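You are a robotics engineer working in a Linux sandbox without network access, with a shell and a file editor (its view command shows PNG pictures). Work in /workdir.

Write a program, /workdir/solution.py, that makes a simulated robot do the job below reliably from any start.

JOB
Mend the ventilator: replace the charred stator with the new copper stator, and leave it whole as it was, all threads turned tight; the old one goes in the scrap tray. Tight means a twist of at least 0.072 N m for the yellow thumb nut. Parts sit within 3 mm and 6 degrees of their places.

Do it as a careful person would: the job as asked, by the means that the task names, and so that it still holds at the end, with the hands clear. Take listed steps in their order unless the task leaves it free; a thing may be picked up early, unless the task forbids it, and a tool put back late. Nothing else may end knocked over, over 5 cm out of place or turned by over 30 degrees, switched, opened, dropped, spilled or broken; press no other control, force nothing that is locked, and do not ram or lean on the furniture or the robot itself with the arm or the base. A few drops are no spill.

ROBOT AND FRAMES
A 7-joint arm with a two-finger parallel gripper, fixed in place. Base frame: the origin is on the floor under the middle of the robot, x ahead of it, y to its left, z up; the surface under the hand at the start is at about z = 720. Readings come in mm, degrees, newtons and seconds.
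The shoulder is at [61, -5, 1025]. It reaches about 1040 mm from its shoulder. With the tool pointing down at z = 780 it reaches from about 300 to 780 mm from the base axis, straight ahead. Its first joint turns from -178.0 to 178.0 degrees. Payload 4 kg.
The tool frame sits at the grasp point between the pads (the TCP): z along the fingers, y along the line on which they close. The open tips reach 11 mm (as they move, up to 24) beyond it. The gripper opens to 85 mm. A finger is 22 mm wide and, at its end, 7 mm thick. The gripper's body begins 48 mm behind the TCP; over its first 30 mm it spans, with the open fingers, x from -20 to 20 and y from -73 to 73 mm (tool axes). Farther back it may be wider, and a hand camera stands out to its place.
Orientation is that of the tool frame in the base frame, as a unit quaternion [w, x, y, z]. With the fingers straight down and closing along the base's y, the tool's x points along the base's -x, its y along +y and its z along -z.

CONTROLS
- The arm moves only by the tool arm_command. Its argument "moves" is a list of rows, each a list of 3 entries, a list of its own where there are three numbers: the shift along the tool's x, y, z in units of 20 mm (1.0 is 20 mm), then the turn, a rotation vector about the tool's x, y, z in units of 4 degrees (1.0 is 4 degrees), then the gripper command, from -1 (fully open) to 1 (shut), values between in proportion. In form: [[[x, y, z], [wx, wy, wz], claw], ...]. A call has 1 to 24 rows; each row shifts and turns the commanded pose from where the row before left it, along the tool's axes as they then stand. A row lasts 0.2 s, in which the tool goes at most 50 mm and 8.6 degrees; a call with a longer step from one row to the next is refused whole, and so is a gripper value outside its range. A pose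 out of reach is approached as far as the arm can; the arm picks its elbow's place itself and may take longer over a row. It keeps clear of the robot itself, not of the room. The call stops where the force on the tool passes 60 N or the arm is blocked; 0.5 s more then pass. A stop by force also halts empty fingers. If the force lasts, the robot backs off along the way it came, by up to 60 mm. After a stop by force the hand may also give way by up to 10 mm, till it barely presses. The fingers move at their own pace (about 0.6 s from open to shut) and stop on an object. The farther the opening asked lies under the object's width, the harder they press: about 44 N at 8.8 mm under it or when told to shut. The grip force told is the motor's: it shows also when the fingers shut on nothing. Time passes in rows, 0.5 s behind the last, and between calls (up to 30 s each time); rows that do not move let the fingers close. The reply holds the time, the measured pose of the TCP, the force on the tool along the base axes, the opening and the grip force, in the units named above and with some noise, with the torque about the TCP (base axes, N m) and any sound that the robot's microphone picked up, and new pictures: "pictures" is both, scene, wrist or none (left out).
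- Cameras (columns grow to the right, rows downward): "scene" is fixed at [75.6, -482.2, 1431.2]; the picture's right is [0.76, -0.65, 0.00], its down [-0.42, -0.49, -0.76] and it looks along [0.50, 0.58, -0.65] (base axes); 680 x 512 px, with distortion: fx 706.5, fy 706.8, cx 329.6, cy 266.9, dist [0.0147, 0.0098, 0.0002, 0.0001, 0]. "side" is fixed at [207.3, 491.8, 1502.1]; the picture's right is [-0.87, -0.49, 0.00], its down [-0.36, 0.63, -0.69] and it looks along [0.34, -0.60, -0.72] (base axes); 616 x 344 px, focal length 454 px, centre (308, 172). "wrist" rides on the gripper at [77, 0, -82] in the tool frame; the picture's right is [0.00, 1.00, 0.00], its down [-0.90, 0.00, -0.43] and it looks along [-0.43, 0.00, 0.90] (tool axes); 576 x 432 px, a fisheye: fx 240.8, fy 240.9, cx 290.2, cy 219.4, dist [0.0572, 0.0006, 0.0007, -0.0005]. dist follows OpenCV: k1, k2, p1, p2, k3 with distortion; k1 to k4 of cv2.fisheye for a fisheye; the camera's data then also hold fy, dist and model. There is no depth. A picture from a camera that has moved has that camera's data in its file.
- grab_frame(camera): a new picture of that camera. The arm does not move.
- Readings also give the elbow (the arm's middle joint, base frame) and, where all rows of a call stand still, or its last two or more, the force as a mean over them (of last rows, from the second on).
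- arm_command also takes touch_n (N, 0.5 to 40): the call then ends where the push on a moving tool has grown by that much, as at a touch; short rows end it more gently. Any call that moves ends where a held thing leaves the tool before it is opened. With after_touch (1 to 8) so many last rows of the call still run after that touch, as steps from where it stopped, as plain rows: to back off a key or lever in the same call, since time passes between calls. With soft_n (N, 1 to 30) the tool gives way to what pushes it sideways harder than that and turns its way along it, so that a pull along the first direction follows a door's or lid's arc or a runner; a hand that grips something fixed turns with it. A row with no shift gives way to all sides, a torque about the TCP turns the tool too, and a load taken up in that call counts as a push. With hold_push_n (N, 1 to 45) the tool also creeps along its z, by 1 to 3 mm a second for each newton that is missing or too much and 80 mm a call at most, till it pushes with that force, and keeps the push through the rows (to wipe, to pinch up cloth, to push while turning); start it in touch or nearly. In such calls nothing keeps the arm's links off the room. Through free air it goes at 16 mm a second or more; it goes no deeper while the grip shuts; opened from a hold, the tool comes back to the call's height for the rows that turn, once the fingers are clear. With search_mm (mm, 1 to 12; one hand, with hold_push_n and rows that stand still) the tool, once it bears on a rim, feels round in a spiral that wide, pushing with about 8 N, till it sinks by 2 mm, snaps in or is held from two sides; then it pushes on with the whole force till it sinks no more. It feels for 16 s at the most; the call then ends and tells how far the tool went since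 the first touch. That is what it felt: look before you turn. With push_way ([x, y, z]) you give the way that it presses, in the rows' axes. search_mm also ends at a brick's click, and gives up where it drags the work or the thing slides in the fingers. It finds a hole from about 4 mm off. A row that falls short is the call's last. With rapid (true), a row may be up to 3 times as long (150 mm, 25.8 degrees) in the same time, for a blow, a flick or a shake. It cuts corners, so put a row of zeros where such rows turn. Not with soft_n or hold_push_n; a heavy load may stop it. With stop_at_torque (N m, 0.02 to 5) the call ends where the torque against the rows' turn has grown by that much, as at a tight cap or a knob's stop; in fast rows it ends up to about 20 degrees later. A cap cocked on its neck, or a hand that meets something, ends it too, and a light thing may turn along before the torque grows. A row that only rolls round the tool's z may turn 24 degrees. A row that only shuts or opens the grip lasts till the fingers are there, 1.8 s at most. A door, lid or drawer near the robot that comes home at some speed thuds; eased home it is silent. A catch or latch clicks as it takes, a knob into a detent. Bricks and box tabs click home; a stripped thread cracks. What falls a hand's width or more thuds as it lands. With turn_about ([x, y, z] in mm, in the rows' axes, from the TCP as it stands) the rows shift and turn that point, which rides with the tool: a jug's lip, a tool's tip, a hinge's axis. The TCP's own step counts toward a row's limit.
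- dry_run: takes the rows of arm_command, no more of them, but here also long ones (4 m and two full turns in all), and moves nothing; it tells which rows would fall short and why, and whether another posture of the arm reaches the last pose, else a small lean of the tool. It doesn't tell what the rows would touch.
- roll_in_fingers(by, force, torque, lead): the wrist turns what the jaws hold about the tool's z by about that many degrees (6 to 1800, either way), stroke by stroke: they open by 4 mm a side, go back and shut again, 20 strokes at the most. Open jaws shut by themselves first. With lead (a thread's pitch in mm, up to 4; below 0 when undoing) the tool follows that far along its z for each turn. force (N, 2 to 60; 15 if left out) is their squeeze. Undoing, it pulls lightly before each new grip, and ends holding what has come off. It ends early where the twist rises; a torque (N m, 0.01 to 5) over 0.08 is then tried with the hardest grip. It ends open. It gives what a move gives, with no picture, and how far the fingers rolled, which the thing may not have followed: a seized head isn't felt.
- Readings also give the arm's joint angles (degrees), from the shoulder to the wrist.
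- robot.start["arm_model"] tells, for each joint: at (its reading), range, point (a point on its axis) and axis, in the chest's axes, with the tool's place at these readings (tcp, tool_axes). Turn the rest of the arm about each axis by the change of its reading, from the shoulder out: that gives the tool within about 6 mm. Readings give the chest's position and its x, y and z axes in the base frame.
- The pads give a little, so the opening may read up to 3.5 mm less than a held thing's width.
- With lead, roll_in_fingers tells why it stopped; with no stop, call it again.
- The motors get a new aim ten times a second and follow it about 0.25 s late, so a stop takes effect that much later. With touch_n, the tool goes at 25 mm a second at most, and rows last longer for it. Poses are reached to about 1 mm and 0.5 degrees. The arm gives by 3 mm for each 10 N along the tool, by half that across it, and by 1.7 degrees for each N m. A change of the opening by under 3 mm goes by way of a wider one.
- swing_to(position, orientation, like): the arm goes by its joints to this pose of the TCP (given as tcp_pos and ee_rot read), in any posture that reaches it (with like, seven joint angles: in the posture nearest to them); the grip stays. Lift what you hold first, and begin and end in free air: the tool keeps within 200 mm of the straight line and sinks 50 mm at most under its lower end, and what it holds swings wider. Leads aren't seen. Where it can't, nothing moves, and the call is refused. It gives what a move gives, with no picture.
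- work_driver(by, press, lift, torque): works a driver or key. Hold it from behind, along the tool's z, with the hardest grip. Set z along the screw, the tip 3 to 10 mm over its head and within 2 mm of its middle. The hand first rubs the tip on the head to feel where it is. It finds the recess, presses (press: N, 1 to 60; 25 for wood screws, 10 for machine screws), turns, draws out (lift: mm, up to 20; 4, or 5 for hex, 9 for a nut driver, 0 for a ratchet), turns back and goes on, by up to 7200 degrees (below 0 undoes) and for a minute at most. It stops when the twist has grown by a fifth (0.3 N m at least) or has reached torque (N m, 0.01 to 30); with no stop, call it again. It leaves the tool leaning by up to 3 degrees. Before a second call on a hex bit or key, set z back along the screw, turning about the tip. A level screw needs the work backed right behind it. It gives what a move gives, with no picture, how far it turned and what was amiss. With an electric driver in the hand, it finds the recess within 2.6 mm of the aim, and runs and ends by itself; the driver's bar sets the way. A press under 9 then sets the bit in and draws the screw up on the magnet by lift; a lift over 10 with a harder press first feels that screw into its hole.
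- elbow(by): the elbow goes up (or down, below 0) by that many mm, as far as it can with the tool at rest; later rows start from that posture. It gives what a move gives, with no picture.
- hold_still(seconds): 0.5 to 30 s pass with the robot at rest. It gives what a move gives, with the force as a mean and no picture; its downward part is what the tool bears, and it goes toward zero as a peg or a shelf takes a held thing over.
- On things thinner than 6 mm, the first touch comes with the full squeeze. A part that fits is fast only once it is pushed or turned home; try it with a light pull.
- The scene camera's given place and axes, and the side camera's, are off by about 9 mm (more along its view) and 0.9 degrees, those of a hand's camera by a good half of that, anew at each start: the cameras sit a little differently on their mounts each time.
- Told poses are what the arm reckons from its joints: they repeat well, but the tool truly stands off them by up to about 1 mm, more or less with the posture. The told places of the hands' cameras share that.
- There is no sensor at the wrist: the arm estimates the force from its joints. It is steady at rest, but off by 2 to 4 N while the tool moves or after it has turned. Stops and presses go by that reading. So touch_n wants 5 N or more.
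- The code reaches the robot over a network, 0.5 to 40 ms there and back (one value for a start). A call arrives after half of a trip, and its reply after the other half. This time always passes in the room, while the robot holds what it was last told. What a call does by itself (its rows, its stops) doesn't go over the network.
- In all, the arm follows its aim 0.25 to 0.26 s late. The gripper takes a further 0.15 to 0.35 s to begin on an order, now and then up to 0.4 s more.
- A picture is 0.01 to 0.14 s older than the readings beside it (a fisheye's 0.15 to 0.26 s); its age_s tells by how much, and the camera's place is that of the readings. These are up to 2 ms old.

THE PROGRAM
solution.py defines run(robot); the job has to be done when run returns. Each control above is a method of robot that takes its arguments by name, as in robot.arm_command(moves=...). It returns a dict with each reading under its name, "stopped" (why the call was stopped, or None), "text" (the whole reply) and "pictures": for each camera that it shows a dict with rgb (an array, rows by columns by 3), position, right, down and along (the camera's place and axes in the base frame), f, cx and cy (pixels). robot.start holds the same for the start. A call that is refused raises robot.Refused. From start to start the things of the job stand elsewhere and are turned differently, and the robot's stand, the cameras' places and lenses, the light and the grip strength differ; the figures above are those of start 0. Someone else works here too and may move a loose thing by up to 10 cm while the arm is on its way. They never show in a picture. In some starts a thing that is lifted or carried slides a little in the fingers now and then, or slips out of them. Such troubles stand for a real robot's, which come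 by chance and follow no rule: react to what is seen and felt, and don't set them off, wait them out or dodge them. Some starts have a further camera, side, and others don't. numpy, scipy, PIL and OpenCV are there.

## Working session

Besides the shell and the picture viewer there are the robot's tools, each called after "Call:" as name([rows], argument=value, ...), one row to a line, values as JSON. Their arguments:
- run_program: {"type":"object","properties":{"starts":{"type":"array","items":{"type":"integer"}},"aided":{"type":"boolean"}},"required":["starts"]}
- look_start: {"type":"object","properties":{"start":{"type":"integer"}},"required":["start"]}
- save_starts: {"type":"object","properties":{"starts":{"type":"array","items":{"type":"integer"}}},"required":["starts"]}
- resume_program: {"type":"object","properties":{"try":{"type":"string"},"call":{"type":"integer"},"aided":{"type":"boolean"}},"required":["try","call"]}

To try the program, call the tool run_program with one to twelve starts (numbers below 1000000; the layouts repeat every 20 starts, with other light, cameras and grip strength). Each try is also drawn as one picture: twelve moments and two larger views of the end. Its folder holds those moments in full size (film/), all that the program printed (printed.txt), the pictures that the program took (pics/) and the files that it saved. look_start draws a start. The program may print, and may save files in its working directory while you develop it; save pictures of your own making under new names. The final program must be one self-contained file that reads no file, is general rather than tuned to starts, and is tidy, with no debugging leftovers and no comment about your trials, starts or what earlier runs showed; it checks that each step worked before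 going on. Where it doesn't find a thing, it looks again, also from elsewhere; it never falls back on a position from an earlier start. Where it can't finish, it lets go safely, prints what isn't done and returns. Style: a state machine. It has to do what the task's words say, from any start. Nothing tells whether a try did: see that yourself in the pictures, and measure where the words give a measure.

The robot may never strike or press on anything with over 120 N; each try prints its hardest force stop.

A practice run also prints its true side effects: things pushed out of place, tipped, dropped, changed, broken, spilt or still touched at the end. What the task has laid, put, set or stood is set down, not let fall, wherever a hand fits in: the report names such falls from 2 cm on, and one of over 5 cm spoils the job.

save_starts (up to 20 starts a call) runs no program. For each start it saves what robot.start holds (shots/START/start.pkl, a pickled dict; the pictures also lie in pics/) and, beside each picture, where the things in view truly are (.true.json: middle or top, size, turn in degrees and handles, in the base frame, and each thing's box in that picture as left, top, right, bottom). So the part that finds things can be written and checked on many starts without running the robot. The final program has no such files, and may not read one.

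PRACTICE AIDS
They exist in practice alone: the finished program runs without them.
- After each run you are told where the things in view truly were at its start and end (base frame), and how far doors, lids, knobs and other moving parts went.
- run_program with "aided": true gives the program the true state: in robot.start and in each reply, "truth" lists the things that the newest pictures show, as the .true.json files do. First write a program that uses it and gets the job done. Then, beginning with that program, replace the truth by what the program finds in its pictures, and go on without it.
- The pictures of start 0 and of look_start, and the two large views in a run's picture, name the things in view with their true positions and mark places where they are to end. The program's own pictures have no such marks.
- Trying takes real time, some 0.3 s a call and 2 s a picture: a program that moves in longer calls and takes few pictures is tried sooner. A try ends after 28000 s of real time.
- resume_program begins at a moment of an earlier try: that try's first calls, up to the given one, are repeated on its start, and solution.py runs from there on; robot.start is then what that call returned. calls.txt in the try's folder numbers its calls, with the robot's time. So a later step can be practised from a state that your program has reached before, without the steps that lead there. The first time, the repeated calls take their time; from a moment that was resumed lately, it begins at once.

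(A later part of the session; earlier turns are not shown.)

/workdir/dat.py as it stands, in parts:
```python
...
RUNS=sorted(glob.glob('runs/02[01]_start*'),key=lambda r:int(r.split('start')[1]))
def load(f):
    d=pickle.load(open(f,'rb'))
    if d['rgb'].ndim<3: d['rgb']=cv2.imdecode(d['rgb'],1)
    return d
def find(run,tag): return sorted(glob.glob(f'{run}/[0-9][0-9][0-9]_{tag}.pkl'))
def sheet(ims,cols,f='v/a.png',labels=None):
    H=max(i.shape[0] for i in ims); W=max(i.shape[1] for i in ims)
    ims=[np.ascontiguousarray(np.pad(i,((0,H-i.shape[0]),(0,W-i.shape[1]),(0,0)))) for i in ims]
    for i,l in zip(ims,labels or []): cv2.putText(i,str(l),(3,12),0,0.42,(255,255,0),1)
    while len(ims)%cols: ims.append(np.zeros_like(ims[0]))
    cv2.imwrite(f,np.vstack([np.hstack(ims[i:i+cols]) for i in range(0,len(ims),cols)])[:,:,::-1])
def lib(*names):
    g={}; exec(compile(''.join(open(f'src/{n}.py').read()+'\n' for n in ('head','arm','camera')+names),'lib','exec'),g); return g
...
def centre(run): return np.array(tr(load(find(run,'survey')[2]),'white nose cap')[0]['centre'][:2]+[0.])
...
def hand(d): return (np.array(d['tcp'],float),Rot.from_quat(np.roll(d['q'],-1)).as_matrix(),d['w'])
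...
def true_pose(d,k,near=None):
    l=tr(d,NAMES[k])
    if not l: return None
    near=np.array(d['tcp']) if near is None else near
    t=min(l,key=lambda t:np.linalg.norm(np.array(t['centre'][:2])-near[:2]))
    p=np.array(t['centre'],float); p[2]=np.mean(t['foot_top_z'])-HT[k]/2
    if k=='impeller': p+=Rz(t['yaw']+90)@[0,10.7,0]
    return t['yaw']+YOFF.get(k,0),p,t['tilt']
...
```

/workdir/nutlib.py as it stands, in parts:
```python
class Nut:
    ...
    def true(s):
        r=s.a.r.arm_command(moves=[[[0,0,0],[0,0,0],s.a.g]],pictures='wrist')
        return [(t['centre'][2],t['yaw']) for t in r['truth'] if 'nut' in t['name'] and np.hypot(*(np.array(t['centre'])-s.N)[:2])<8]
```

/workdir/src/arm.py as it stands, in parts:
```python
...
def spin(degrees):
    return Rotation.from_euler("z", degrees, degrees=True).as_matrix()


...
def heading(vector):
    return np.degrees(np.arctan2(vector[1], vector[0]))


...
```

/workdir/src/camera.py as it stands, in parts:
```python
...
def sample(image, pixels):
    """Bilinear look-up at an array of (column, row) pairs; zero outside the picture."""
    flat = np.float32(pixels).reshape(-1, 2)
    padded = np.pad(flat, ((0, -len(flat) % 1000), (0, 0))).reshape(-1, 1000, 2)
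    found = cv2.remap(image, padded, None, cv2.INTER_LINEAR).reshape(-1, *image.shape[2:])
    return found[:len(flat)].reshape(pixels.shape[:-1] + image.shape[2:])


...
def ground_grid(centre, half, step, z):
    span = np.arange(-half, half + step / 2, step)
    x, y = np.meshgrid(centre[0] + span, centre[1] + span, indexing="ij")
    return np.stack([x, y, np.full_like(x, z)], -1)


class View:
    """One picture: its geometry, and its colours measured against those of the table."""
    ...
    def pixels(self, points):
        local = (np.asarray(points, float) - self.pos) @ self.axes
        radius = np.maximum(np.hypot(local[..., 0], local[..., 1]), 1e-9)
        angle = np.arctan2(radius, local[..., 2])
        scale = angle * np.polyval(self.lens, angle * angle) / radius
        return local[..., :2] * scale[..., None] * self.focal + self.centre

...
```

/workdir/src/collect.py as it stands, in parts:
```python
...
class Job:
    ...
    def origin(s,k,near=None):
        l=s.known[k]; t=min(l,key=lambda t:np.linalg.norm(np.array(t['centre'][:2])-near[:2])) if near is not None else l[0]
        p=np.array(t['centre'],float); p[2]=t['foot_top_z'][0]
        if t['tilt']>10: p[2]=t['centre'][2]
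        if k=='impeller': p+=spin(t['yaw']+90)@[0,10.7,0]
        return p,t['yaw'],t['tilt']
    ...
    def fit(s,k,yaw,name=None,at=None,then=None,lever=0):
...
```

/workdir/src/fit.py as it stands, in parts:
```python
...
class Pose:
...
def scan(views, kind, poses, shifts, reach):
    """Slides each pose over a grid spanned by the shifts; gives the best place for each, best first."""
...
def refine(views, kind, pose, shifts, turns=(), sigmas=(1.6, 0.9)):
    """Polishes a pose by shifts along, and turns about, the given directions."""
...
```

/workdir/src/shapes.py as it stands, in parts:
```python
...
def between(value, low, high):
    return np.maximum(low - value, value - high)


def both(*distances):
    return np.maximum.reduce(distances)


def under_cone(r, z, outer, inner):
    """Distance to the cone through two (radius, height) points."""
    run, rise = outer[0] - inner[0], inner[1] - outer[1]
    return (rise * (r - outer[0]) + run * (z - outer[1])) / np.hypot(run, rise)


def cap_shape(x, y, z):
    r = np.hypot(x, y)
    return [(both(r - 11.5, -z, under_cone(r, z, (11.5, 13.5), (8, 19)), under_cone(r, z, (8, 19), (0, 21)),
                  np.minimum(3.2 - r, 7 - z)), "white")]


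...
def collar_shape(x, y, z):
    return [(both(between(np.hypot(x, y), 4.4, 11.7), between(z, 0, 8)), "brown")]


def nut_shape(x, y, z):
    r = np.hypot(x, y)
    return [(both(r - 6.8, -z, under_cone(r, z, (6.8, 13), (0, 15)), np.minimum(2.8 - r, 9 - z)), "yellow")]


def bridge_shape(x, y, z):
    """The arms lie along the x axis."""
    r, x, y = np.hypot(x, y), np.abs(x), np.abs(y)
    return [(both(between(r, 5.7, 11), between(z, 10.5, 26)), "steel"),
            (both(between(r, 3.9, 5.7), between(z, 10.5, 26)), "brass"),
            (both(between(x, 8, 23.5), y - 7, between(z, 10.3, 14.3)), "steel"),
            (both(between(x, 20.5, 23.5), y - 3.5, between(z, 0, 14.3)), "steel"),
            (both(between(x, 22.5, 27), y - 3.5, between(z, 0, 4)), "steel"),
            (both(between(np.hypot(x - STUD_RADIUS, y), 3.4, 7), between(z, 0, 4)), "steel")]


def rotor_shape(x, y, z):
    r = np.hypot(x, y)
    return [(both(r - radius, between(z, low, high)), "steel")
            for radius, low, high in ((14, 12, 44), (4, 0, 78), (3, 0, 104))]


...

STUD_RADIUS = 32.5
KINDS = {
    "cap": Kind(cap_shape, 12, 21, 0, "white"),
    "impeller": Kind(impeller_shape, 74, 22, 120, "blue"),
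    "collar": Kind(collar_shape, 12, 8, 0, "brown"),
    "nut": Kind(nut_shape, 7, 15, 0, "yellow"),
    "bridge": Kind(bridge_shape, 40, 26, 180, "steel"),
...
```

View /workdir/v/a.png

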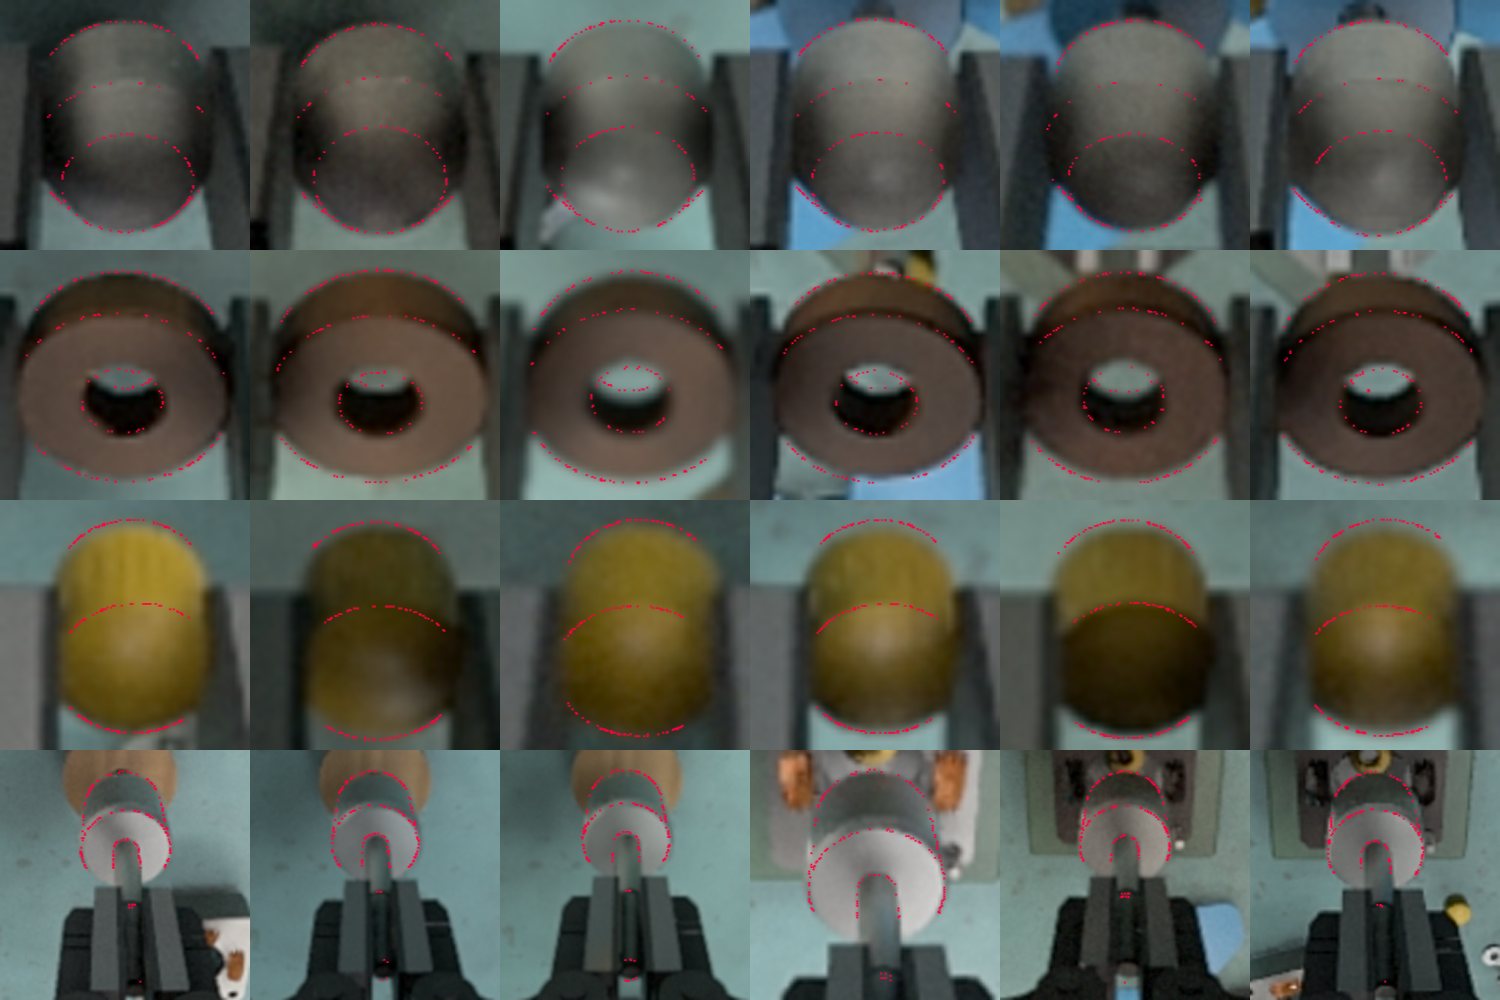

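```bash
cd /workdir && python - <<'E'
s=open('src/shapes.py').read()
s=s.replace("both(r - 11.5, -z, under_cone","both(r - 11.5, 0.5 - z, under_cone").replace("4.4, 11.7), between(z, 0, 8)","4.5, 11.4), between(z, 0.9, 8)").replace("both(r - 6.8, -z, under_cone(r, z, (6.8, 13)","both(r - 6.75, 1.1 - z, under_cone(r, z, (6.75, 13)").replace("((14, 12, 44)","((13.9, 12.5, 44)").replace("STUD_RADIUS = 32.5","STUD_RADIUS = 32.0")
open('src/shapes.py','w').write(s)
E
cat > t_nuts.py <<'E'
from dat import *
globals().update(lib('shapes','fit')); M=pickle.load(open('mounts.pkl','rb')); np.set_printoptions(suppress=True,precision=2,linewidth=170)
for r in RUNS:
    C=centre(r); out=[]
    def V(tag): d=load(find(r,tag)[0]); return View(d,hand(d),M[r][0])
    vs=[V('collar_off_see'),V('nut0_see'),V('nut0_park_after'),V('collar_park_after')]
    N=[refine(vs[:2],KINDS['nut'],Pose(np.eye(3),C+[s*23,-s*23,792]),[X,Y]).origin for s in(1,-1)]
    B=refine([V('bridge_off_see')],KINDS['bridge'],Pose(spin(135),C+[0,0,788]),[X,Y],[Z])
    cap=refine([V('cap_off_see')],KINDS['cap'],Pose(spin(135),C+[0,0,846]),[X,Y])
    sv=[View(d,hand(d),M[r][0]) for d in map(load,find(r,'survey'))]
    imp=refine(sv,KINDS['impeller'],Pose(spin(-90),C+[0,0,824]),[X,Y],[Z])
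    imp3=refine(sv,KINDS['impeller'],Pose(spin(-90),C+[0,0,824]),[X,Y,Z],[Z])
    print(r[9:].ljust(8),round(np.linalg.norm(N[0]-N[1])/2,2),'yaw',round(heading(N[1]-N[0]),1),round(B.yaw,1),'C nuts',((N[0]+N[1])/2-C)[:2],'bridge',(B.origin-C)[:2],'cap',(cap.origin-C)[:2],'imp',(imp.origin-C)[:2],(imp3.origin-C)[2].round(1))
E
export OMP_NUM_THREADS=1; (python t_hand.py v/a.png cap collar nut rotor bridge new > v/t1.txt & python t_nuts.py > v/t2.txt; wait); cat v/t1.txt v/t2.txt
```

```text
cap_park_held      22 med [ 0.11  0.47  0.39 -0.26  0.12  0.  ] sd [0.53 0.39 0.03 0.65 0.52 0.01] min 0.31
cap_fit_held       24 med [-0.06  0.57  0.44 -0.84  1.05 -0.  ] sd [0.54 0.48 0.03 0.7  0.63 0.02] min 0.39
collar_park_held   20 med [-0.16  0.47  0.51 -0.95  1.09  0.  ] sd [0.6  0.49 0.05 0.74 0.56 0.01] min 0.4
collar_fit_held    23 med [ 0.44  0.35  0.5  -0.73  1.38  0.  ] sd [0.59 0.48 0.05 0.9  0.79 0.01] min 0.4
nut?_park_held     44 med [ 0.3   0.61  0.43 -0.27  0.97  0.  ] sd [0.63 0.51 0.05 1.31 1.76 0.02] min 0.33
nut?_fit_held      48 med [ 0.25  0.54  0.47 -1.89  3.47  0.02] sd [0.51 0.55 0.07 1.19 1.61 0.02] min 0.31
rotor_park_held    22 med [-0.41  0.05  0.52 -1.16  1.16  0.01] sd [1.02 0.47 0.03 1.49 1.25 0.01] min 0.46
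rotor_fit_held     25 med [-1.15  0.18  0.46 -1.78  1.46  0.  ] sd [0.67 0.55 0.03 1.13 2.11 0.01] min 0.4
bridge_park_held   22 med [-0.38  0.45  0.43 -0.45  0.5  -0.  ] sd [0.85 0.36 0.08 1.06 0.78 0.01] min 0.28
bridge_fit_held    28 med [-0.39  0.5   0.44 -0.31  0.11 -0.  ] sd [0.73 0.47 0.03 0.86 0.74 0.01] min 0.4
new_park_held      10 med [-0.05  0.53  0.3   0.2  -0.12  0.01] sd [0.57 0.33 0.05 0.66 0.49 0.02] min 0.24
new_fit_held       12 med [-0.08  0.09  0.27  0.09  0.18 -0.  ] sd [0.73 0.27 0.06 0.87 0.46 0.01] min 0.22
start0   32.36 yaw 134.8 134.6 C nuts [-0.57  0.77] bridge [-0.2   1.24] cap [-0.11 -0.1 ] imp [-0.09  0.45] 823.7
start1   32.63 yaw 135.0 135.1 C nuts [-0.61  0.84] bridge [-0.42  0.79] cap [-0.33 -0.15] imp [-0.33  0.36] 823.7
start2   32.22 yaw 134.9 135.1 C nuts [ 0.3  -0.51] bridge [0.11 0.1 ] cap [ 0.52 -0.58] imp [ 0.68 -0.23] 823.4
start3   32.27 yaw 134.7 135.0 C nuts [-0.23 -0.08] bridge [-0.19  0.12] cap [ 0.52 -0.84] imp [ 0.26 -0.11] 823.4
start5   32.6 yaw 135.0 135.2 C nuts [-0.7   0.59] bridge [-0.59  0.27] cap [-0.42  0.13] imp [-0.43  0.29] 823.8
start6   32.44 yaw 134.9 135.1 C nuts [-0.3  -0.56] bridge [-0.56 -0.35] cap [ 0.1  -1.09] imp [ 0.02 -0.63] 823.7
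start8   32.79 yaw 134.9 134.8 C nuts [-0.5   0.56] bridge [-0.2   0.89] cap [-0.41  0.07] imp [-0.18  0.31] 823.5
start9   32.54 yaw 134.8 134.5 C nuts [-0.32 -0.8 ] bridge [-0.09 -0.73] cap [ 0.37 -1.18] imp [ 0.12 -0.75] 823.7
start11  32.38 yaw 134.9 134.6 C nuts [-0.12 -0.23] bridge [-0.79 -1.38] cap [ 0.16 -0.24] imp [ 0.09 -0.29] 823.3
start13  32.47 yaw 134.7 134.9 C nuts [-0.23  0.08] bridge [-0.19  0.43] cap [ 0.39 -0.01] imp [ 0.33 -0.25] 823.6
start14  32.37 yaw 134.9 135.1 C nuts [-0.74 -0.7 ] bridge [-0.34  0.06] cap [ 0.13 -0.83] imp [-0.24 -0.79] 823.4Traceback (most recent call last):
  File "/workdir/t_nuts.py", line 8, in <module>
    B=refine([V('bridge_off_see')],KINDS['bridge'],Pose(spin(135),C+[0,0,788]),[X,Y],[Z])
              ~^^^^^^^^^^^^^^^^^^
  File "/workdir/t_nuts.py", line 5, in V
    def V(tag): d=load(find(r,tag)[0]); return View(d,hand(d),M[r][0])
                       ~~~~~~~~~~~^^^
IndexError: list index out of range
```

```bash
cd /workdir && sed -i 's/STUD_RADIUS = 32.0/STUD_RADIUS = 32.4/; s/y), 3.4, 7), between/y), 3.3, 6.7), between/; s/both(r - 6.75, 1.1 - z/both(r - 6.7, 1.3 - z/; s/(6.75, 13)/(6.7, 13)/' src/shapes.py && cat > t_bias.py <<'E'
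from dat import *
globals().update(lib('shapes','fit')); M=pickle.load(open('mounts.pkl','rb')); np.set_printoptions(suppress=True,precision=2,linewidth=170)
for r in RUNS:
    C=centre(r); out=[]
    def V(tag): d=load(find(r,tag)[0]); return View(d,hand(d),M[r][0])
    a,b=V('nut0_see'),V('nut1_see')
    N=[refine([v],KINDS['nut'],Pose(np.eye(3),C+[23,-23,792]),[X,Y]).origin for v in(a,b)]
    ys=[]
    for tag,k in (('impeller_park_held','impeller'),('collar_park_held','collar'),('cap_park_held','cap')):
        d=load(find(r,tag)[0]); v=V(tag); y,p,_=true_pose(d,k); P=refine([v],KINDS[k],Pose(spin(y),p),[X,Y],[Z] if k=='impeller' else []); ys.append((v.hand[1].T@(P.origin-v.hand[0]))[1])
    print(r[9:].ljust(8),'half diff',(a.hand[1].T@(N[0]-N[1])/2)[:2],'in hand y',np.array(ys),'mid-C',((N[0]+N[1])/2-C-[22.9,-22.9,0])[:2],M[r][1]-M[r][0])
E
OMP_NUM_THREADS=1 python t_bias.py
```

```text
start0   half diff [-0.31  0.38] in hand y [-0.08 -0.34 -0.16] mid-C [-0.22  0.89] [-0.28 -0.29 -0.03 -0.04  0.02  0.03]
start1   half diff [-0.56  0.09] in hand y [-0.39 -0.41 -0.01] mid-C [-0.    0.36] [-0.18 -0.51  0.32 -0.06  0.    0.05]
start2   half diff [0.22 0.39] in hand y [ 0.19  0.13 -0.12] mid-C [0.43 0.04] [-0.5  -0.25  0.46 -0.03  0.    0.14]
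start3   half diff [0.24 0.71] in hand y [-0.18  0.24  0.69] mid-C [0.07 0.6 ] [-0.69 -0.28  0.14 -0.04  0.07  0.06]
start5   half diff [-0.24  0.11] in hand y [0.21 0.32 0.49] mid-C [-0.36  0.15] [ 0.03 -0.2   0.13 -0.02 -0.02  0.01]
start6   half diff [-0.1   0.43] in hand y [0.67 0.79 0.75] mid-C [ 0.2  -0.34] [-0.42 -0.21  0.31 -0.01  0.03  0.05]
start8   half diff [0.3  0.32] in hand y [0.03 0.42 0.1 ] mid-C [-0.18  0.47] [-0.27  0.11  0.58  0.04  0.02  0.05]
start9   half diff [-0.15  0.36] in hand y [0.07 0.62 0.71] mid-C [ 0.16 -0.91] [-0.43 -0.15  0.21 -0.01  0.05  0.03]
start11  half diff [0.27 0.53] in hand y [0.05 0.04 0.18] mid-C [0.04 0.14] [-0.46  0.1  -0.18  0.01  0.04  0.04]
start13  half diff [-0.02  0.51] in hand y [0.3  0.17 0.45] mid-C [0.21 0.31] [-0.52 -0.29  0.43 -0.03  0.04  0.04]
start14  half diff [-0.06  0.45] in hand y [0.81 0.79 1.32] mid-C [-0.51 -0.46] [-0.45 -0.15  0.4   0.    0.05 -0.  ]
start15  half diff [-0.85  0.3 ] in hand y [0.21 1.32 0.74] mid-C [-0.1   0.74] [-0.13 -0.59  0.08 -0.05  0.03 -0.02]
start16  half diff [-0.11  0.6 ] in hand y [0.62 1.35 0.65] mid-C [ 0.15 -0.75] [-0.4  -0.44  0.31 -0.05  0.04  0.03]
start17  half diff [-0.29  0.19] in hand y [0.24 0.61 0.65] mid-C [-0.94  1.  ] [-0.28 -0.07 -0.17 -0.01  0.03  0.01]
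start18  half diff [0.01 0.1 ] in hand y [-0.26 -0.07  0.31] mid-C [-1.17  0.86] [-0.23  0.08 -0.28  0.01  0.01  0.03]
```

```bash
cd /workdir && python - <<'E'
from dat import *
ims=[]
for i in range(20):
    s=pickle.load(open(f'shots/{i}/start.pkl','rb'))
    if i==0: print(s.keys(), s['arm_model'].keys() if isinstance(s['arm_model'],dict) else '', [j['range'] for j in s['arm_model']['joints']] if 'joints' in s['arm_model'] else s['arm_model'])
    import json
    t=json.load(open(glob.glob(f'shots/{i}/pics/*scene.true.json')[0])); t=t if isinstance(t,list) else t.get('things',t)
    g=lambda n:[x['centre'][:2] for x in t if x['name']==n]
    print(i,s['tcp_pos'],s['ee_rot'],'cap',g('white nose cap'),'new',g('copper stator'),'tray',g('scrap tray'),'rest',g('rotor rest'),'leaf',g('ventilator leaflet'))
    ims.append(cv2.resize(s['pictures']['wrist']['rgb'],(320,240),interpolation=cv2.INTER_AREA))
sheet(ims,5)
E
```

```text
dict_keys(['stopped', 'text', 'time_s', 'tcp_pos', 'ee_rot', 'force', 'wrist_torque', 'grip_width', 'grasp_force', 'joint angles', 'elbow', 'chest position', 'chest axes', 'pictures', 'arm_model']) dict_keys(['at', 'range', 'point', 'axis', 'slides', 'tcp', 'tool_axes']) {'at': [12.72, 14.17, 40.56, 87.85, -9.26, 81.42, -151.62], 'range': [[-175.0, 175.0], [-126.0, 126.0], [-175.0, 175.0], [2.0, 145.0], [-175.0, 175.0], [-117.0, 117.0], [-175.0, 175.0]], 'point': [[60.0, 0.0, -128.4], [61.2, -5.2, 0.0], [112.8, -0.1, 204.0], [165.9, 16.8, 406.9], [350.1, -75.5, 374.8], [442.3, -125.1, 359.0], [442.4, -124.9, 191.5]], 'axis': [[0.0, 0.0, 1.0], [-0.2202, 0.9754, 0.0], [-0.2387, -0.0539, -0.9696], [0.4477, 0.8799, -0.1592], [-0.8701, 0.4697, 0.1494], [0.4751, 0.88, 0.0], [0.0003, -0.0002, 1.0]], 'slides': [False, False, False, False, False, False, False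], 'tcp': [442.3, -124.9, 49.5], 'tool_axes': [[-1.0, -0.0002, 0.0003], [-0.0002, 1.0, 0.0002], [-0.0003, 0.0002, -1.0]]}
0 [442.4, -125.0, 1074.1] [0.0, 0.0, 1.0, 0.0] cap [[500.0, 15.0]] new [[581.0, 241.0]] tray [[640.0, -215.0]] rest [] leaf []
1 [459.5, 2.4, 1043.2] [0.0, 0.001, 1.0, 0.0] cap [[450.0, 65.0]] new [[534.0, 306.0]] tray [[582.0, 93.0]] rest [[570.0, 195.0]] leaf [[764.0, 65.0]]
2 [334.8, -309.0, 1064.1] [0.0, 0.001, 1.0, 0.0] cap [[500.0, 15.0]] new [[669.0, 268.0]] tray [] rest [] leaf []
3 [466.1, 144.1, 1032.5] [0.0, 0.0, 1.0, -0.002] cap [[500.0, 115.0]] new [[568.0, 369.0]] tray [[640.0, -115.0]] rest [[620.0, 245.0]] leaf [[814.0, 115.0]]
4 [350.1, 275.7, 1051.5] [0.0, 0.0, 1.0, 0.0] cap [[450.0, 65.0]] new [[559.0, 292.0]] tray [] rest [[570.0, 195.0]] leaf []
5 [458.9, 290.6, 1042.1] [0.0, 0.0, 1.0, 0.0] cap [[500.0, 15.0]] new [[720.0, 286.0]] tray [] rest [[620.0, 145.0]] leaf []
6 [458.5, 35.7, 1106.8] [0.001, 0.001, 1.0, 0.001] cap [[450.0, -85.0]] new [[714.0, 184.0]] tray [] rest [[570.0, 45.0]] leaf [[764.0, -85.0]]
7 [353.4, 294.4, 1080.8] [0.0, 0.0, 1.0, 0.001] cap [[450.0, 15.0]] new [[610.0, 260.0]] tray [] rest [[570.0, 145.0]] leaf []
8 [463.8, -283.0, 1047.4] [0.0, -0.001, 1.0, -0.001] cap [[450.0, 65.0]] new [[586.0, 323.0]] tray [[590.0, -165.0]] rest [] leaf []
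9 [430.0, 163.4, 1031.7] [0.0, 0.001, 1.0, 0.0] cap [[450.0, -35.0]] new [[490.0, 120.0]] tray [] rest [[570.0, 95.0]] leaf [[764.0, -35.0]]
10 [310.5, 325.6, 1028.2] [0.0, 0.0, 1.0, 0.0] cap [[550.0, 115.0]] new [[542.0, 319.0]] tray [] rest [] leaf []
11 [336.0, 168.6, 1125.8] [0.0, 0.0, 1.0, 0.0] cap [[450.0, -35.0]] new [[557.0, 272.0]] tray [] rest [] leaf []
12 [485.2, -244.9, 1027.4] [0.0, 0.001, 1.0, 0.0] cap [[550.0, -85.0]] new [[615.0, 188.0]] tray [[690.0, -315.0]] rest [] leaf []
13 [426.2, 173.9, 1033.5] [0.0, 0.0, 1.0, 0.0] cap [[600.0, 65.0]] new [[608.0, -81.0]] tray [] rest [[720.0, 195.0]] leaf []
14 [324.3, 326.0, 1047.7] [0.0, 0.0, 1.0, 0.0] cap [[450.0, 15.0]] new [[377.0, 140.0]] tray [] rest [[570.0, 145.0]] leaf []
15 [347.0, 143.9, 1128.0] [0.001, 0.0, 1.0, 0.0] cap [[450.0, -85.0]] new [[403.0, 122.0]] tray [] rest [] leaf []
16 [444.5, -155.6, 1121.7] [0.0, 0.001, 1.0, 0.0] cap [[500.0, 115.0]] new [[448.0, 347.0]] tray [[640.0, -115.0]] rest [] leaf []
17 [342.2, 306.8, 1053.2] [0.0, 0.0, 1.0, 0.0] cap [[550.0, 65.0]] new [[575.0, 312.0]] tray [] rest [] leaf []
18 [427.3, -169.5, 1098.5] [0.0, 0.001, 1.0, 0.0] cap [[500.0, -35.0]] new [[459.0, 144.0]] tray [[640.0, -265.0]] rest [] leaf []
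19 [416.3, -195.3, 1104.8] [0.0, 0.0, 1.0, 0.0] cap [[450.0, 15.0]] new [[536.0, 306.0]] tray [[590.0, -215.0]] rest [] leaf []
```

View /workdir/v/a.png

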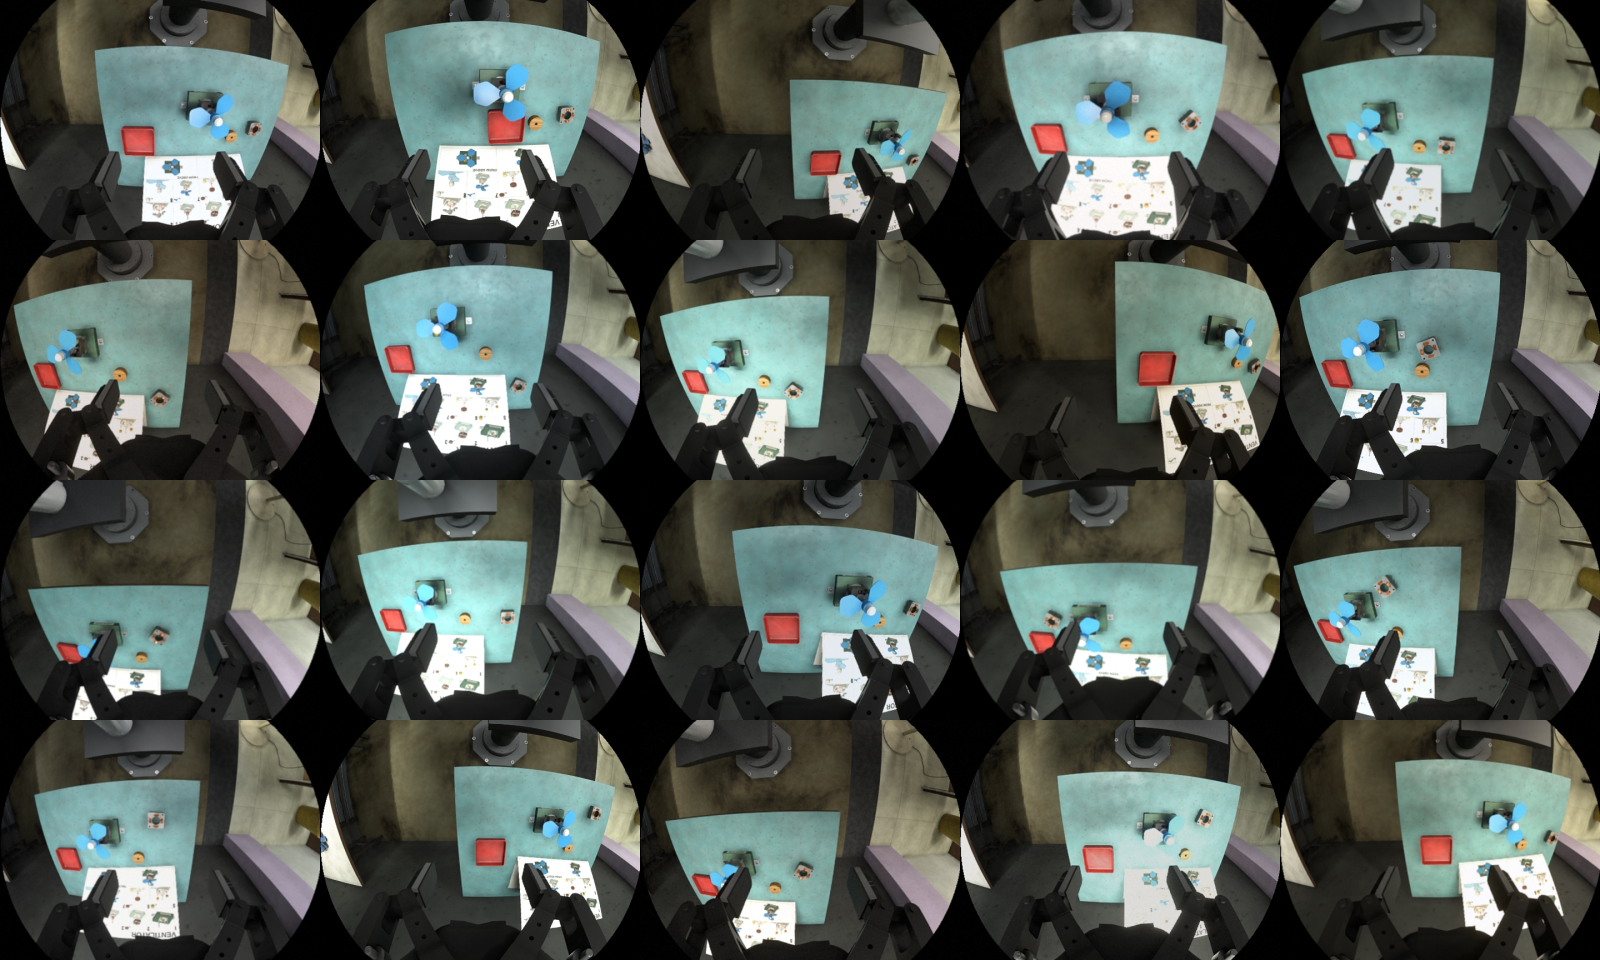

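```bash
cd /workdir && grep -n "nut1_see" runs/021_start15/detail.txt | head -1; awk '/nut1_see/{f=1} f{print; n++} n>62{exit}' runs/021_start15/detail.txt | sed -e 's/\[\] *\[\]//' -e "s/\['turn_about', 'rapid'\]/R/" | cut -c1-190 | awk 'NR<9 || (NR>18 && NR<24) || NR>26'
```

```text
156:PIC 24 nut1_see
PIC 24 nut1_see
   t=255 n=3 p=[ 475.3 -110.7  841.8] err=[-0.5  0.1 -0.2] yaw=315 F=[1.8, -0.7, 0.9] w=0.0 gf=30.9 j=[-57.3, 62.3, -81.0, 105.0, 65.0, 75.4, 92.9] 
   t=257 n=6 p=[ 475.4 -110.8  831.8] err=[0. 0. 0.] yaw=315 F=[-0.5, 0.3, 0.3] w=0.0 gf=30.3 j=[-57.1, 63.6, -80.6, 105.5, 66.4, 75.0, 92.1] ['touch_n'] stopped in row 6: the force on the t
   t=258 n=1 p=[ 475.6 -110.8  842.5] err=[0.2 0.  0.5] yaw=315 F=[-2.0, 0.5, -1.9] w=0.0 gf=30.1 j=[-57.3, 62.6, -81.4, 105.0, 65.2, 75.8, 92.8] 
TOP nut1 831.8
   t=260 n=4 p=[ 476.2 -112.9  843.1] err=[0.2 0.3 1.1] yaw=300 F=[-2.0, -0.2, -0.7] w=20.8 gf=0.0 j=[-57.1, 60.3, -78.5, 104.6, 63.0, 73.2, 79.3] 
   t=261 n=2 p=[ 475.6 -113.6  823.4] err=[-0.4 -0.4  0.8] yaw=300 F=[-1.3, 0.5, 0.0] w=20.8 gf=0.0 j=[-56.7, 62.4, -77.4, 105.7, 65.7, 72.0, 77.8] 
   t=263 n=2 p=[ 476.4 -112.8  823.4] err=[0.4 0.4 0.8] yaw=300 F=[0.8, 1.9, -1.0] w=13.4 gf=39.8 j=[-56.8, 62.3, -77.5, 105.9, 65.8, 71.7, 77.6] 
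   t=272 n=2 p=[ 478.3 -111.3  823.6] err=[ 0.1 -0.3  1. ] yaw=330 F=[-0.6, -1.6, -0.4] w=19.8 gf=0.0 j=[-54.7, 56.3, -69.4, 105.4, 59.6, 64.5, 112.2] 
   t=273 n=2 p=[ 475.9 -113.3  823.3] err=[-0.1 -0.1  0.7] yaw=300 F=[-0.8, 0.3, -2.2] w=19.8 gf=0.0 j=[-47.2, 45.0, -50.4, 105.7, 44.2, 51.6, 94.9] R  []
LOOSEN nut1 [(14.1, 26.1, -0.09), (14.1, 25.9, -0.08), (14.1, 26.2, -0.02), (14.1, 25.6, 0.0)] -27.0
   t=274 n=2 p=[ 475.3 -115.3  823.4] err=[-0.  -0.2  0.8] yaw=288 F=[0.8, 0.2, 0.7] w=19.8 gf=0.0 j=[-46.2, 43.4, -47.4, 106.2, 41.8, 49.4, 85.3] 
   t=282 n=24 p=[ 475.2 -115.9  823.5] err=[-0.1 -0.8  0.9] yaw=288 F=[-0.6, -0.2, -0.3] w=20.5 gf=0.1 j=[-45.9, 43.3, -46.9, 105.9, 41.2, 49.5, 85.8] R  []
   t=314 n=24 p=[ 475.6 -114.9  823.9] err=[0.3 0.2 1.3] yaw=288 F=[-0.5, -0.1, 0.0] w=20.5 gf=0.1 j=[-44.9, 42.5, -45.3, 106.1, 39.9, 48.6, 86.9] R  []
   t=321 n=24 p=[ 476.3 -115.5  823.2] err=[ 1.  -0.4  0.6] yaw=288 F=[0.0, 1.9, -1.4] w=19.5 gf=0.0 j=[-44.5, 42.4, -44.6, 106.0, 39.3, 48.3, 87.5] R  []
   t=321 n=1 p=[ 474.8 -115.8  829.2] err=[-0.5 -0.7  0.6] yaw=288 F=[-3.0, -0.4, -0.3] w=19.5 gf=0.0 j=[-45.0, 41.7, -45.2, 105.9, 38.8, 49.1, 87.9] 
   t=323 n=3 p=[ 472.8 -112.6  829.3] err=[-0.1 -0.6  0.7] yaw=268 F=[-1.1, 1.4, 0.1] w=19.5 gf=0.0 j=[-41.8, 39.5, -39.9, 106.5, 34.2, 46.6, 71.7] 
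   t=328 n=20 p=[ 476.8 -109.6  832.8] err=[0. 0. 0.] yaw=324 F=[-0.6, -0.3, 2.5] w=9.3 gf=0.1 j=[-50.9, 48.0, -59.0, 105.6, 49.9, 56.7, 113.6] R stopped in row 15: the held thing left the t
   t=329 n=2 p=[ 476.6 -109.6  832.7] err=[-0.2  0.  -0.1] yaw=324 F=[-0.2, -0.7, 1.1] w=60.8 gf=0.1 j=[-50.9, 48.0, -59.1, 105.6, 49.9, 56.8, 113.6] 
   t=331 n=5 p=[ 477.  -109.2  920.2] err=[0.2 0.4 0.2] yaw=324 F=[-1.3, 0.1, -1.7] w=60.8 gf=0.0 j=[-54.7, 41.0, -66.1, 99.2, 40.7, 67.4, 120.7] 
PIC 25 nut1_drop
PIC 26 nut1_dropscene
DROP nut1 tcp [ 26.8 -24.6 832.8] now [ 23. -23. 794.] -124.0 0
PIC 27 fail
PIC 28 failscene
```

```bash
cd /workdir && awk '/nut0_fit_held/{f=1} f{print; n++} /nut0_fit_after/{exit}' runs/021_start9/detail.txt | sed -e 's/ j=\[[^]]*\]//' -e "s/\['turn_about', 'rapid'\]/R/" | cut -c1-200 | grep -v "n=2[0-9]\|n=1[0-9]" | awk 'NR<16 || /RUN|TIGHT|SEAT/'; grep -h "^TIGHT" runs/021_start{0,3,13}/detail.txt | cut -c1-170 | head -12; grep -h "^gmax" runs/02[01]_start*/detail.txt | tr '\n' ' '
```

```text
PIC 64 nut0_fit_held
   t=545 n=1 p=[423.1 -12.1 838.3] err=[ 0.6  0.3 -0.5] yaw=175 F=[0.3, -1.6, 1.3] w=12.9 gf=41.3 []  []
   t=547 n=5 p=[422.9 -12.2 827.2] err=[0. 0. 0.] yaw=175 F=[-0.2, 0.3, 0.4] w=12.9 gf=41.4 ['touch_n'] stopped in row 5: the force on the tool changed by as much a []
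DOWN nut nut0_fit 0 0 [ 0.4  0.2 -0.6]
   t=548 n=2 p=[422.8 -12.2 827.2] err=[-0.1  0.   0. ] yaw=175 F=[-0.2, 0.5, 0.0] w=12.9 gf=25.5 []  []
   t=548 n=1 p=[422.8 -12.2 827.2] err=[-0.1  0.   1. ] yaw=175 F=[-1.0, 0.7, 2.7] w=12.9 gf=26.0 []  []
   t=550 n=4 p=[426.9  -7.9 827. ] err=[-0.   0.3  0.8] yaw=95 F=[-0.3, 0.1, 3.2] w=12.9 gf=26.6 R  []
   t=551 n=3 p=[426.8  -8.  827.1] err=[-0.1  0.2 -2.4] yaw=95 F=[1.6, 0.0, -5.7] w=12.9 gf=26.1 []  []
CAUGHT nut0 0.1 -8.9
   t=552 n=1 p=[426.9  -8.  827.1] err=[-0.   0.2  0.1] yaw=95 F=[0.3, 0.2, -0.3] w=12.9 gf=26.2 []  []
   t=553 n=2 p=[426.9  -7.9 827.1] err=[-0.   0.3  0.1] yaw=95 F=[1.1, 0.5, 0.0] w=20.4 gf=0.1 []  []
   t=600 n=3 p=[420.1  -9.4 828.5] err=[0.2 0.3 0.7] yaw=162 F=[-0.8, 0.4, -1.6] w=20.4 gf=0.0 []  []
   t=601 n=1 p=[419.9 -10.1 822.1] err=[ 0.  -0.4  0.3] yaw=162 F=[-1.0, 0.5, 0.5] w=20.4 gf=0.1 []  []
   t=641 n=2 p=[421.8  -8.4 822.3] err=[-0.   0.6  0.5] yaw=150 F=[0.0, 0.5, 0.6] w=20.4 gf=0.1 []  []
   t=642 n=2 p=[421.   -9.  822.2] err=[-0.8  0.   0.4] yaw=150 F=[-1.8, -1.9, 0.8] w=12.9 gf=16.8 []  []
RUN nut0 0 [(12.9, 16.8, -0.08), (12.9, 16.3, -0.17), (12.9, 16.9, -0.03), (12.9, 16.0, -0.09)] (array([427., -12., 793.]), -172.0, 0)
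RUN nut0 1 [(12.9, 13.8, -0.1), (12.9, 16.6, -0.02), (12.9, 16.3, -0.04), (12.9, 16.0, -0.14)] (array([427., -12., 792.]), 9.0, 0)
RUN nut0 2 [(12.9, 16.1, -0.06), (13.6, 17.3, 0.06), (13.9, 19.2, 0.02), (13.9, 18.7, 0.0)] (array([427., -12., 792.]), -101.0, 0)
TIGHT nut0 [(13.3, 24.4, -0.12), (13.3, 24.3, 0.07), (13.6, 24.6, -0.03), (13.9, 26.7, -0.06)] (array([427., -12., 792.]), -109.0, 0)
TIGHT nut0 [(13.6, 24.7, -0.02), (13.3, 23.2, -0.1), (13.6, 23.8, -0.03), (13.9, 25.6, -0.11)] (array([427., -12., 792.]), -109.0, 0)
TIGHT nut0 [(13.6, 25.1, -0.16), (13.3, 23.5, -0.19), (13.6, 24.7, -0.06), (13.9, 25.2, 0.14)] (array([427., -12., 792.]), -110.0, 0)
SEAT nut0 2 -0.2
TIGHT nut0 [(13.3, 22.4, -0.03), (13.3, 22.5, -0.18), (13.3, 22.3, 0.15), (13.6, 24.0, 0.16)] (array([477.,  38., 792.]), -113.0, 0)
TIGHT nut0 [(14.0, 22.6, -0.03), (13.3, 20.8, -0.17), (13.3, 20.6, 0.26), (13.6, 21.7, -0.01)] (array([477.,  38., 792.]), -114.0, 0)
TIGHT nut0 [(14.0, 22.2, -0.2), (13.3, 20.4, -0.2), (13.3, 20.3, 0.03), (13.6, 22.1, 0.02)] (array([477.,  38., 792.]), -114.0, 0)
TIGHT nut1 [(14.0, 24.7, -0.04), (14.0, 24.9, -0.06), (14.0, 24.4, 0.24), (14.0, 25.0, 0.05)] (array([523.,  -8., 792.]), -101.0, 0)
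TIGHT nut1 [(13.3, 19.5, -0.07), (13.3, 19.3, 0.17), (13.6, 21.0, 0.19), (14.0, 22.6, 0.19)] (array([523.,  -8., 792.]), -107.0, 0)
TIGHT nut1 [(13.6, 21.4, -0.03), (12.9, 20.8, 0.14), (13.6, 21.6, 0.05), (14.0, 23.3, 0.22)] (array([523.,  -8., 792.]), -110.0, 0)
TIGHT nut0 [(13.1, 24.4, -0.09), (13.1, 24.3, 0.08), (13.1, 24.2, 0.15), (13.6, 25.9, 0.02)] (array([477., 138., 792.]), -114.0, 0)
TIGHT nut0 [(14.1, 24.4, -0.16), (13.1, 22.6, -0.06), (13.1, 22.1, 0.15), (13.6, 23.8, 0.0)] (array([477., 138., 792.]), -114.0, 0)
TIGHT nut0 [(14.1, 23.6, -0.04), (13.6, 22.8, -0.09), (13.1, 21.8, 0.17), (13.6, 23.2, 0.03)] (array([477., 138., 792.]), -114.0, 0)
TIGHT nut1 [(13.1, 21.8, 0.1), (13.1, 21.8, 0.21), (13.6, 22.5, 0.31), (14.1, 23.9, 0.34)] (array([523.,  92., 792.]), -109.0, 0)
TIGHT nut1 [(13.6, 23.9, -0.02), (13.1, 22.2, 0.05), (13.1, 22.7, 0.36), (14.1, 24.9, 0.33)] (array([523.,  92., 792.]), -112.0, 0)
TIGHT nut1 [(13.6, 24.3, -0.02), (13.1, 22.2, -0.09), (13.1, 22.4, 0.28), (14.1, 24.2, 0.43)] (array([523.,  92., 792.]), -112.0, 0)
gmax 38.8 gmax 38.4 gmax 43.1 gmax 43.6 gmax 31.5 gmax 34.9 gmax 34.5 gmax 30.9 gmax 39.7 gmax 37.1 gmax 37.6 gmax 40.9 gmax 40.4 gmax 35.4 gmax 41.6 
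```

```bash
cd /workdir
cat > t_false.py <<'E'
import sys,time; from dat import *
cv2.setNumThreads(1)
globals().update(lib('shapes','fit')); M=pickle.load(open('mounts.pkl','rb')); np.set_printoptions(suppress=True,precision=2,linewidth=170)
SE=dict(cap=(126,132),impeller=(104,132),collar=(94,132),nut=(72,80),bridge=(68,121),rotor=(27,68),old=(38,73),new=(38,73))
for k,present,absent in [('cap',['cap_fit_after'],['impeller_fit_after']),('impeller',['impeller_fit_after'],['collar_fit_after']),('collar',['collar_off_see','collar_fit_after'],['nut0_see','nut1_fit_after']),('nut',['nut0_see','nut0_fit_after'],['bridge_off_see','bridge_fit_after']),('bridge',['bridge_off_see','bridge_fit_after'],['rotor_off_see','rotor_fit_after']),('rotor',['rotor_off_see','rotor_fit_after','bridge_up'],['old_off_see','new_fit_after']),('old',['old_off_see'],['old_up']),('new',['new_fit_after'],['old_up'])][int(sys.argv[1])::2]:
  for tag in present+absent:
    E=[]
    for r in RUNS:
        for f in find(r,tag)[-1:]:
            d=load(f); v=View(d,hand(d),M[r][1]); K=KINDS[k]
            sv=[View(e,hand(e),M[r][1]) for e in map(load,find(r,'survey')[2:])]
            C=refine(sv,KINDS['impeller'],Pose(spin(-90),centre(r)+[0,0,824]),[X,Y],[Z],(0.9,)).origin*[1,1,0]
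            s,e=SE[k]; p=C+[0,0,720+(s+e)/2]+(np.array([-22.9,22.9,0]) if k=='nut' else 0)
            P=scan([v],K,[Pose(spin(-90 if k=='impeller' else 135),p)],[Z],(e-s)/2+2)[0]
            P=refine([v],K,P,[Z],[Z] if K.period else [])
            E.append([P.origin[2]-720-s,P.score])
    E=np.array(E); print(f'{k:9s}{tag:20s}','present' if tag in present else 'ABSENT ',len(E),'z',np.percentile(E[:,0],[0,50,100]),'score',np.percentile(E[:,1],[0,50,100]),flush=True)
E
export OMP_NUM_THREADS=1; (python t_false.py 0 > v/t1.txt & python t_false.py 1 > v/t2.txt; wait); cat v/t1.txt v/t2.txt
```

```text
cap      cap_fit_after        present 9 z [-0.87 -0.53  0.19] score [0.52 0.59 0.63]
cap      impeller_fit_after   ABSENT  9 z [-10.17  -8.11  -7.02] score [0.08 0.1  0.13]
collar   collar_off_see       present 15 z [-0.96  0.98  2.59] score [0.23 0.36 0.4 ]
collar   collar_fit_after     present 9 z [-1.27  0.37  2.38] score [0.24 0.28 0.33]
collar   nut0_see             ABSENT  15 z [-9.6  -7.9  -6.26] score [0.15 0.18 0.2 ]
collar   nut1_fit_after       ABSENT  9 z [-9.18 14.48 20.11] score [0.06 0.07 0.14]
bridge   bridge_off_see       present 14 z [-8.49  0.54 11.67] score [0.11 0.41 0.46]
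bridge   bridge_fit_after     present 10 z [-1.3  -0.    1.57] score [0.32 0.37 0.4 ]
bridge   rotor_off_see        ABSENT  13 z [-16.26   4.96  25.5 ] score [0.06 0.1  0.15]
bridge   rotor_fit_after      ABSENT  12 z [-13.39   2.22  25.41] score [0.08 0.13 0.19]
old      old_off_see          present 13 z [-0.62  0.18  0.7 ] score [0.31 0.35 0.37]
old      old_up               ABSENT  13 z [ 9.07 41.02 50.65] score [0.08 0.13 0.31]
impeller impeller_fit_after   present 9 z [-1.13 -0.31  0.53] score [0.52 0.53 0.56]
impeller collar_fit_after     ABSENT  9 z [ 2.12 22.74 48.1 ] score [0.01 0.02 0.05]
nut      nut0_see             present 15 z [-1.37  0.07  1.1 ] score [0.39 0.48 0.52]
nut      nut0_fit_after       present 10 z [-1.02 -0.54  0.26] score [0.53 0.6  0.64]
nut      bridge_off_see       ABSENT  14 z [-8.43 -0.91  3.65] score [-0.01  0.04  0.06]
nut      bridge_fit_after     ABSENT  10 z [-5.63 -1.43  3.62] score [0.01 0.03 0.04]
rotor    rotor_off_see        present 13 z [-0.59  1.07  1.72] score [0.4  0.46 0.52]
rotor    rotor_fit_after      present 12 z [-1.38 -0.18  1.64] score [0.4  0.45 0.48]
rotor    bridge_up            present 14 z [-0.44  1.53  6.84] score [0.26 0.3  0.57]
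rotor    old_off_see          ABSENT  13 z [-7.68  0.49 23.09] score [0.06 0.08 0.11]
rotor    new_fit_after        ABSENT  12 z [-3.55  0.67 22.77] score [0.07 0.09 0.13]
new      new_fit_after        present 12 z [-1.63 -0.01  0.91] score [0.29 0.33 0.36]
new      old_up               ABSENT  13 z [-8.38  0.06 29.73] score [0.05 0.08 0.1 ]
```

```bash
cd /workdir && python - <<'E'
from dat import *
globals().update(lib('shapes','fit')); M=pickle.load(open('mounts.pkl','rb')); np.set_printoptions(suppress=True,precision=1,linewidth=170)
r='runs/021_start9'; d=load(find(r,'old_up')[0]); C=centre(r); print(C)
for t in d['truth']: print({k:t[k] for k in ('name','centre','size','yaw') if k in t})
ims=[]
for f,z in ((find(r,'old_park_after')[0],748),(find(r,'rotor_off_see')[0],748),(find(r,'new_fit_held')[0],748),(find(r,'new_find')[0],748)):
    d=load(f); v=View(d,hand(d),M[r][1]); g=ground_grid(C,100,0.5,z); im=sample(d['rgb'],v.pixels(g)).copy()
    im=(255*(im/255.)**0.7).astype(np.uint8)
    for a in range(0,401,40): im[a,::4]=(255,0,0); im[::4,a]=(255,0,0)
    ims.append(im)
sheet(ims,4)
E
```

```text
[450. -35.   0.]
{'name': 'copper stator', 'centre': [490.0, 120.0, 739.0], 'size': [58.0, 58.0, 38.0], 'yaw': 109.0}
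{'name': 'small rotor', 'centre': [570.0, 94.0, 785.0], 'size': [30.0, 30.0, 105.0], 'yaw': -89.0}
{'name': 'bearing bridge', 'centre': [350.0, 124.0, 733.0], 'size': [59.0, 59.0, 26.0], 'yaw': -90.0}
{'name': 'brown oil collar', 'centre': [549.0, -94.0, 724.0], 'size': [24.0, 24.0, 8.0], 'yaw': -90.0}
{'name': 'blue impeller', 'centre': [341.0, -188.0, 731.0], 'size': [123.0, 138.0, 22.0], 'yaw': -90.0}
{'name': 'yellow thumb nut', 'centre': [579.0, -25.0, 727.0], 'size': [14.0, 14.0, 15.0], 'yaw': -112.0}
{'name': 'white nose cap', 'centre': [481.0, -167.0, 730.0], 'size': [23.0, 23.0, 21.0], 'yaw': -135.0}
{'name': 'charred stator', 'centre': [448.0, -35.0, 826.0], 'size': [58.0, 58.0, 38.0], 'yaw': -90.0}
{'name': 'scrap', 'size': [114.0, 114.0], 'yaw': -90.0}
{'name': 'rotor rest', 'centre': [570.0, 95.0, 731.0], 'size': [48.0, 48.0, 22.0], 'yaw': -90.0}
{'name': 'scrap tray', 'centre': [590.0, -265.0, 734.0], 'size': [120.0, 120.0, 28.0], 'yaw': -90.0}
{'name': 'ventilator leaflet', 'centre': [764.0, -35.0, 853.0], 'size': [420.0, 193.0, 265.0], 'yaw': -90.0}
```

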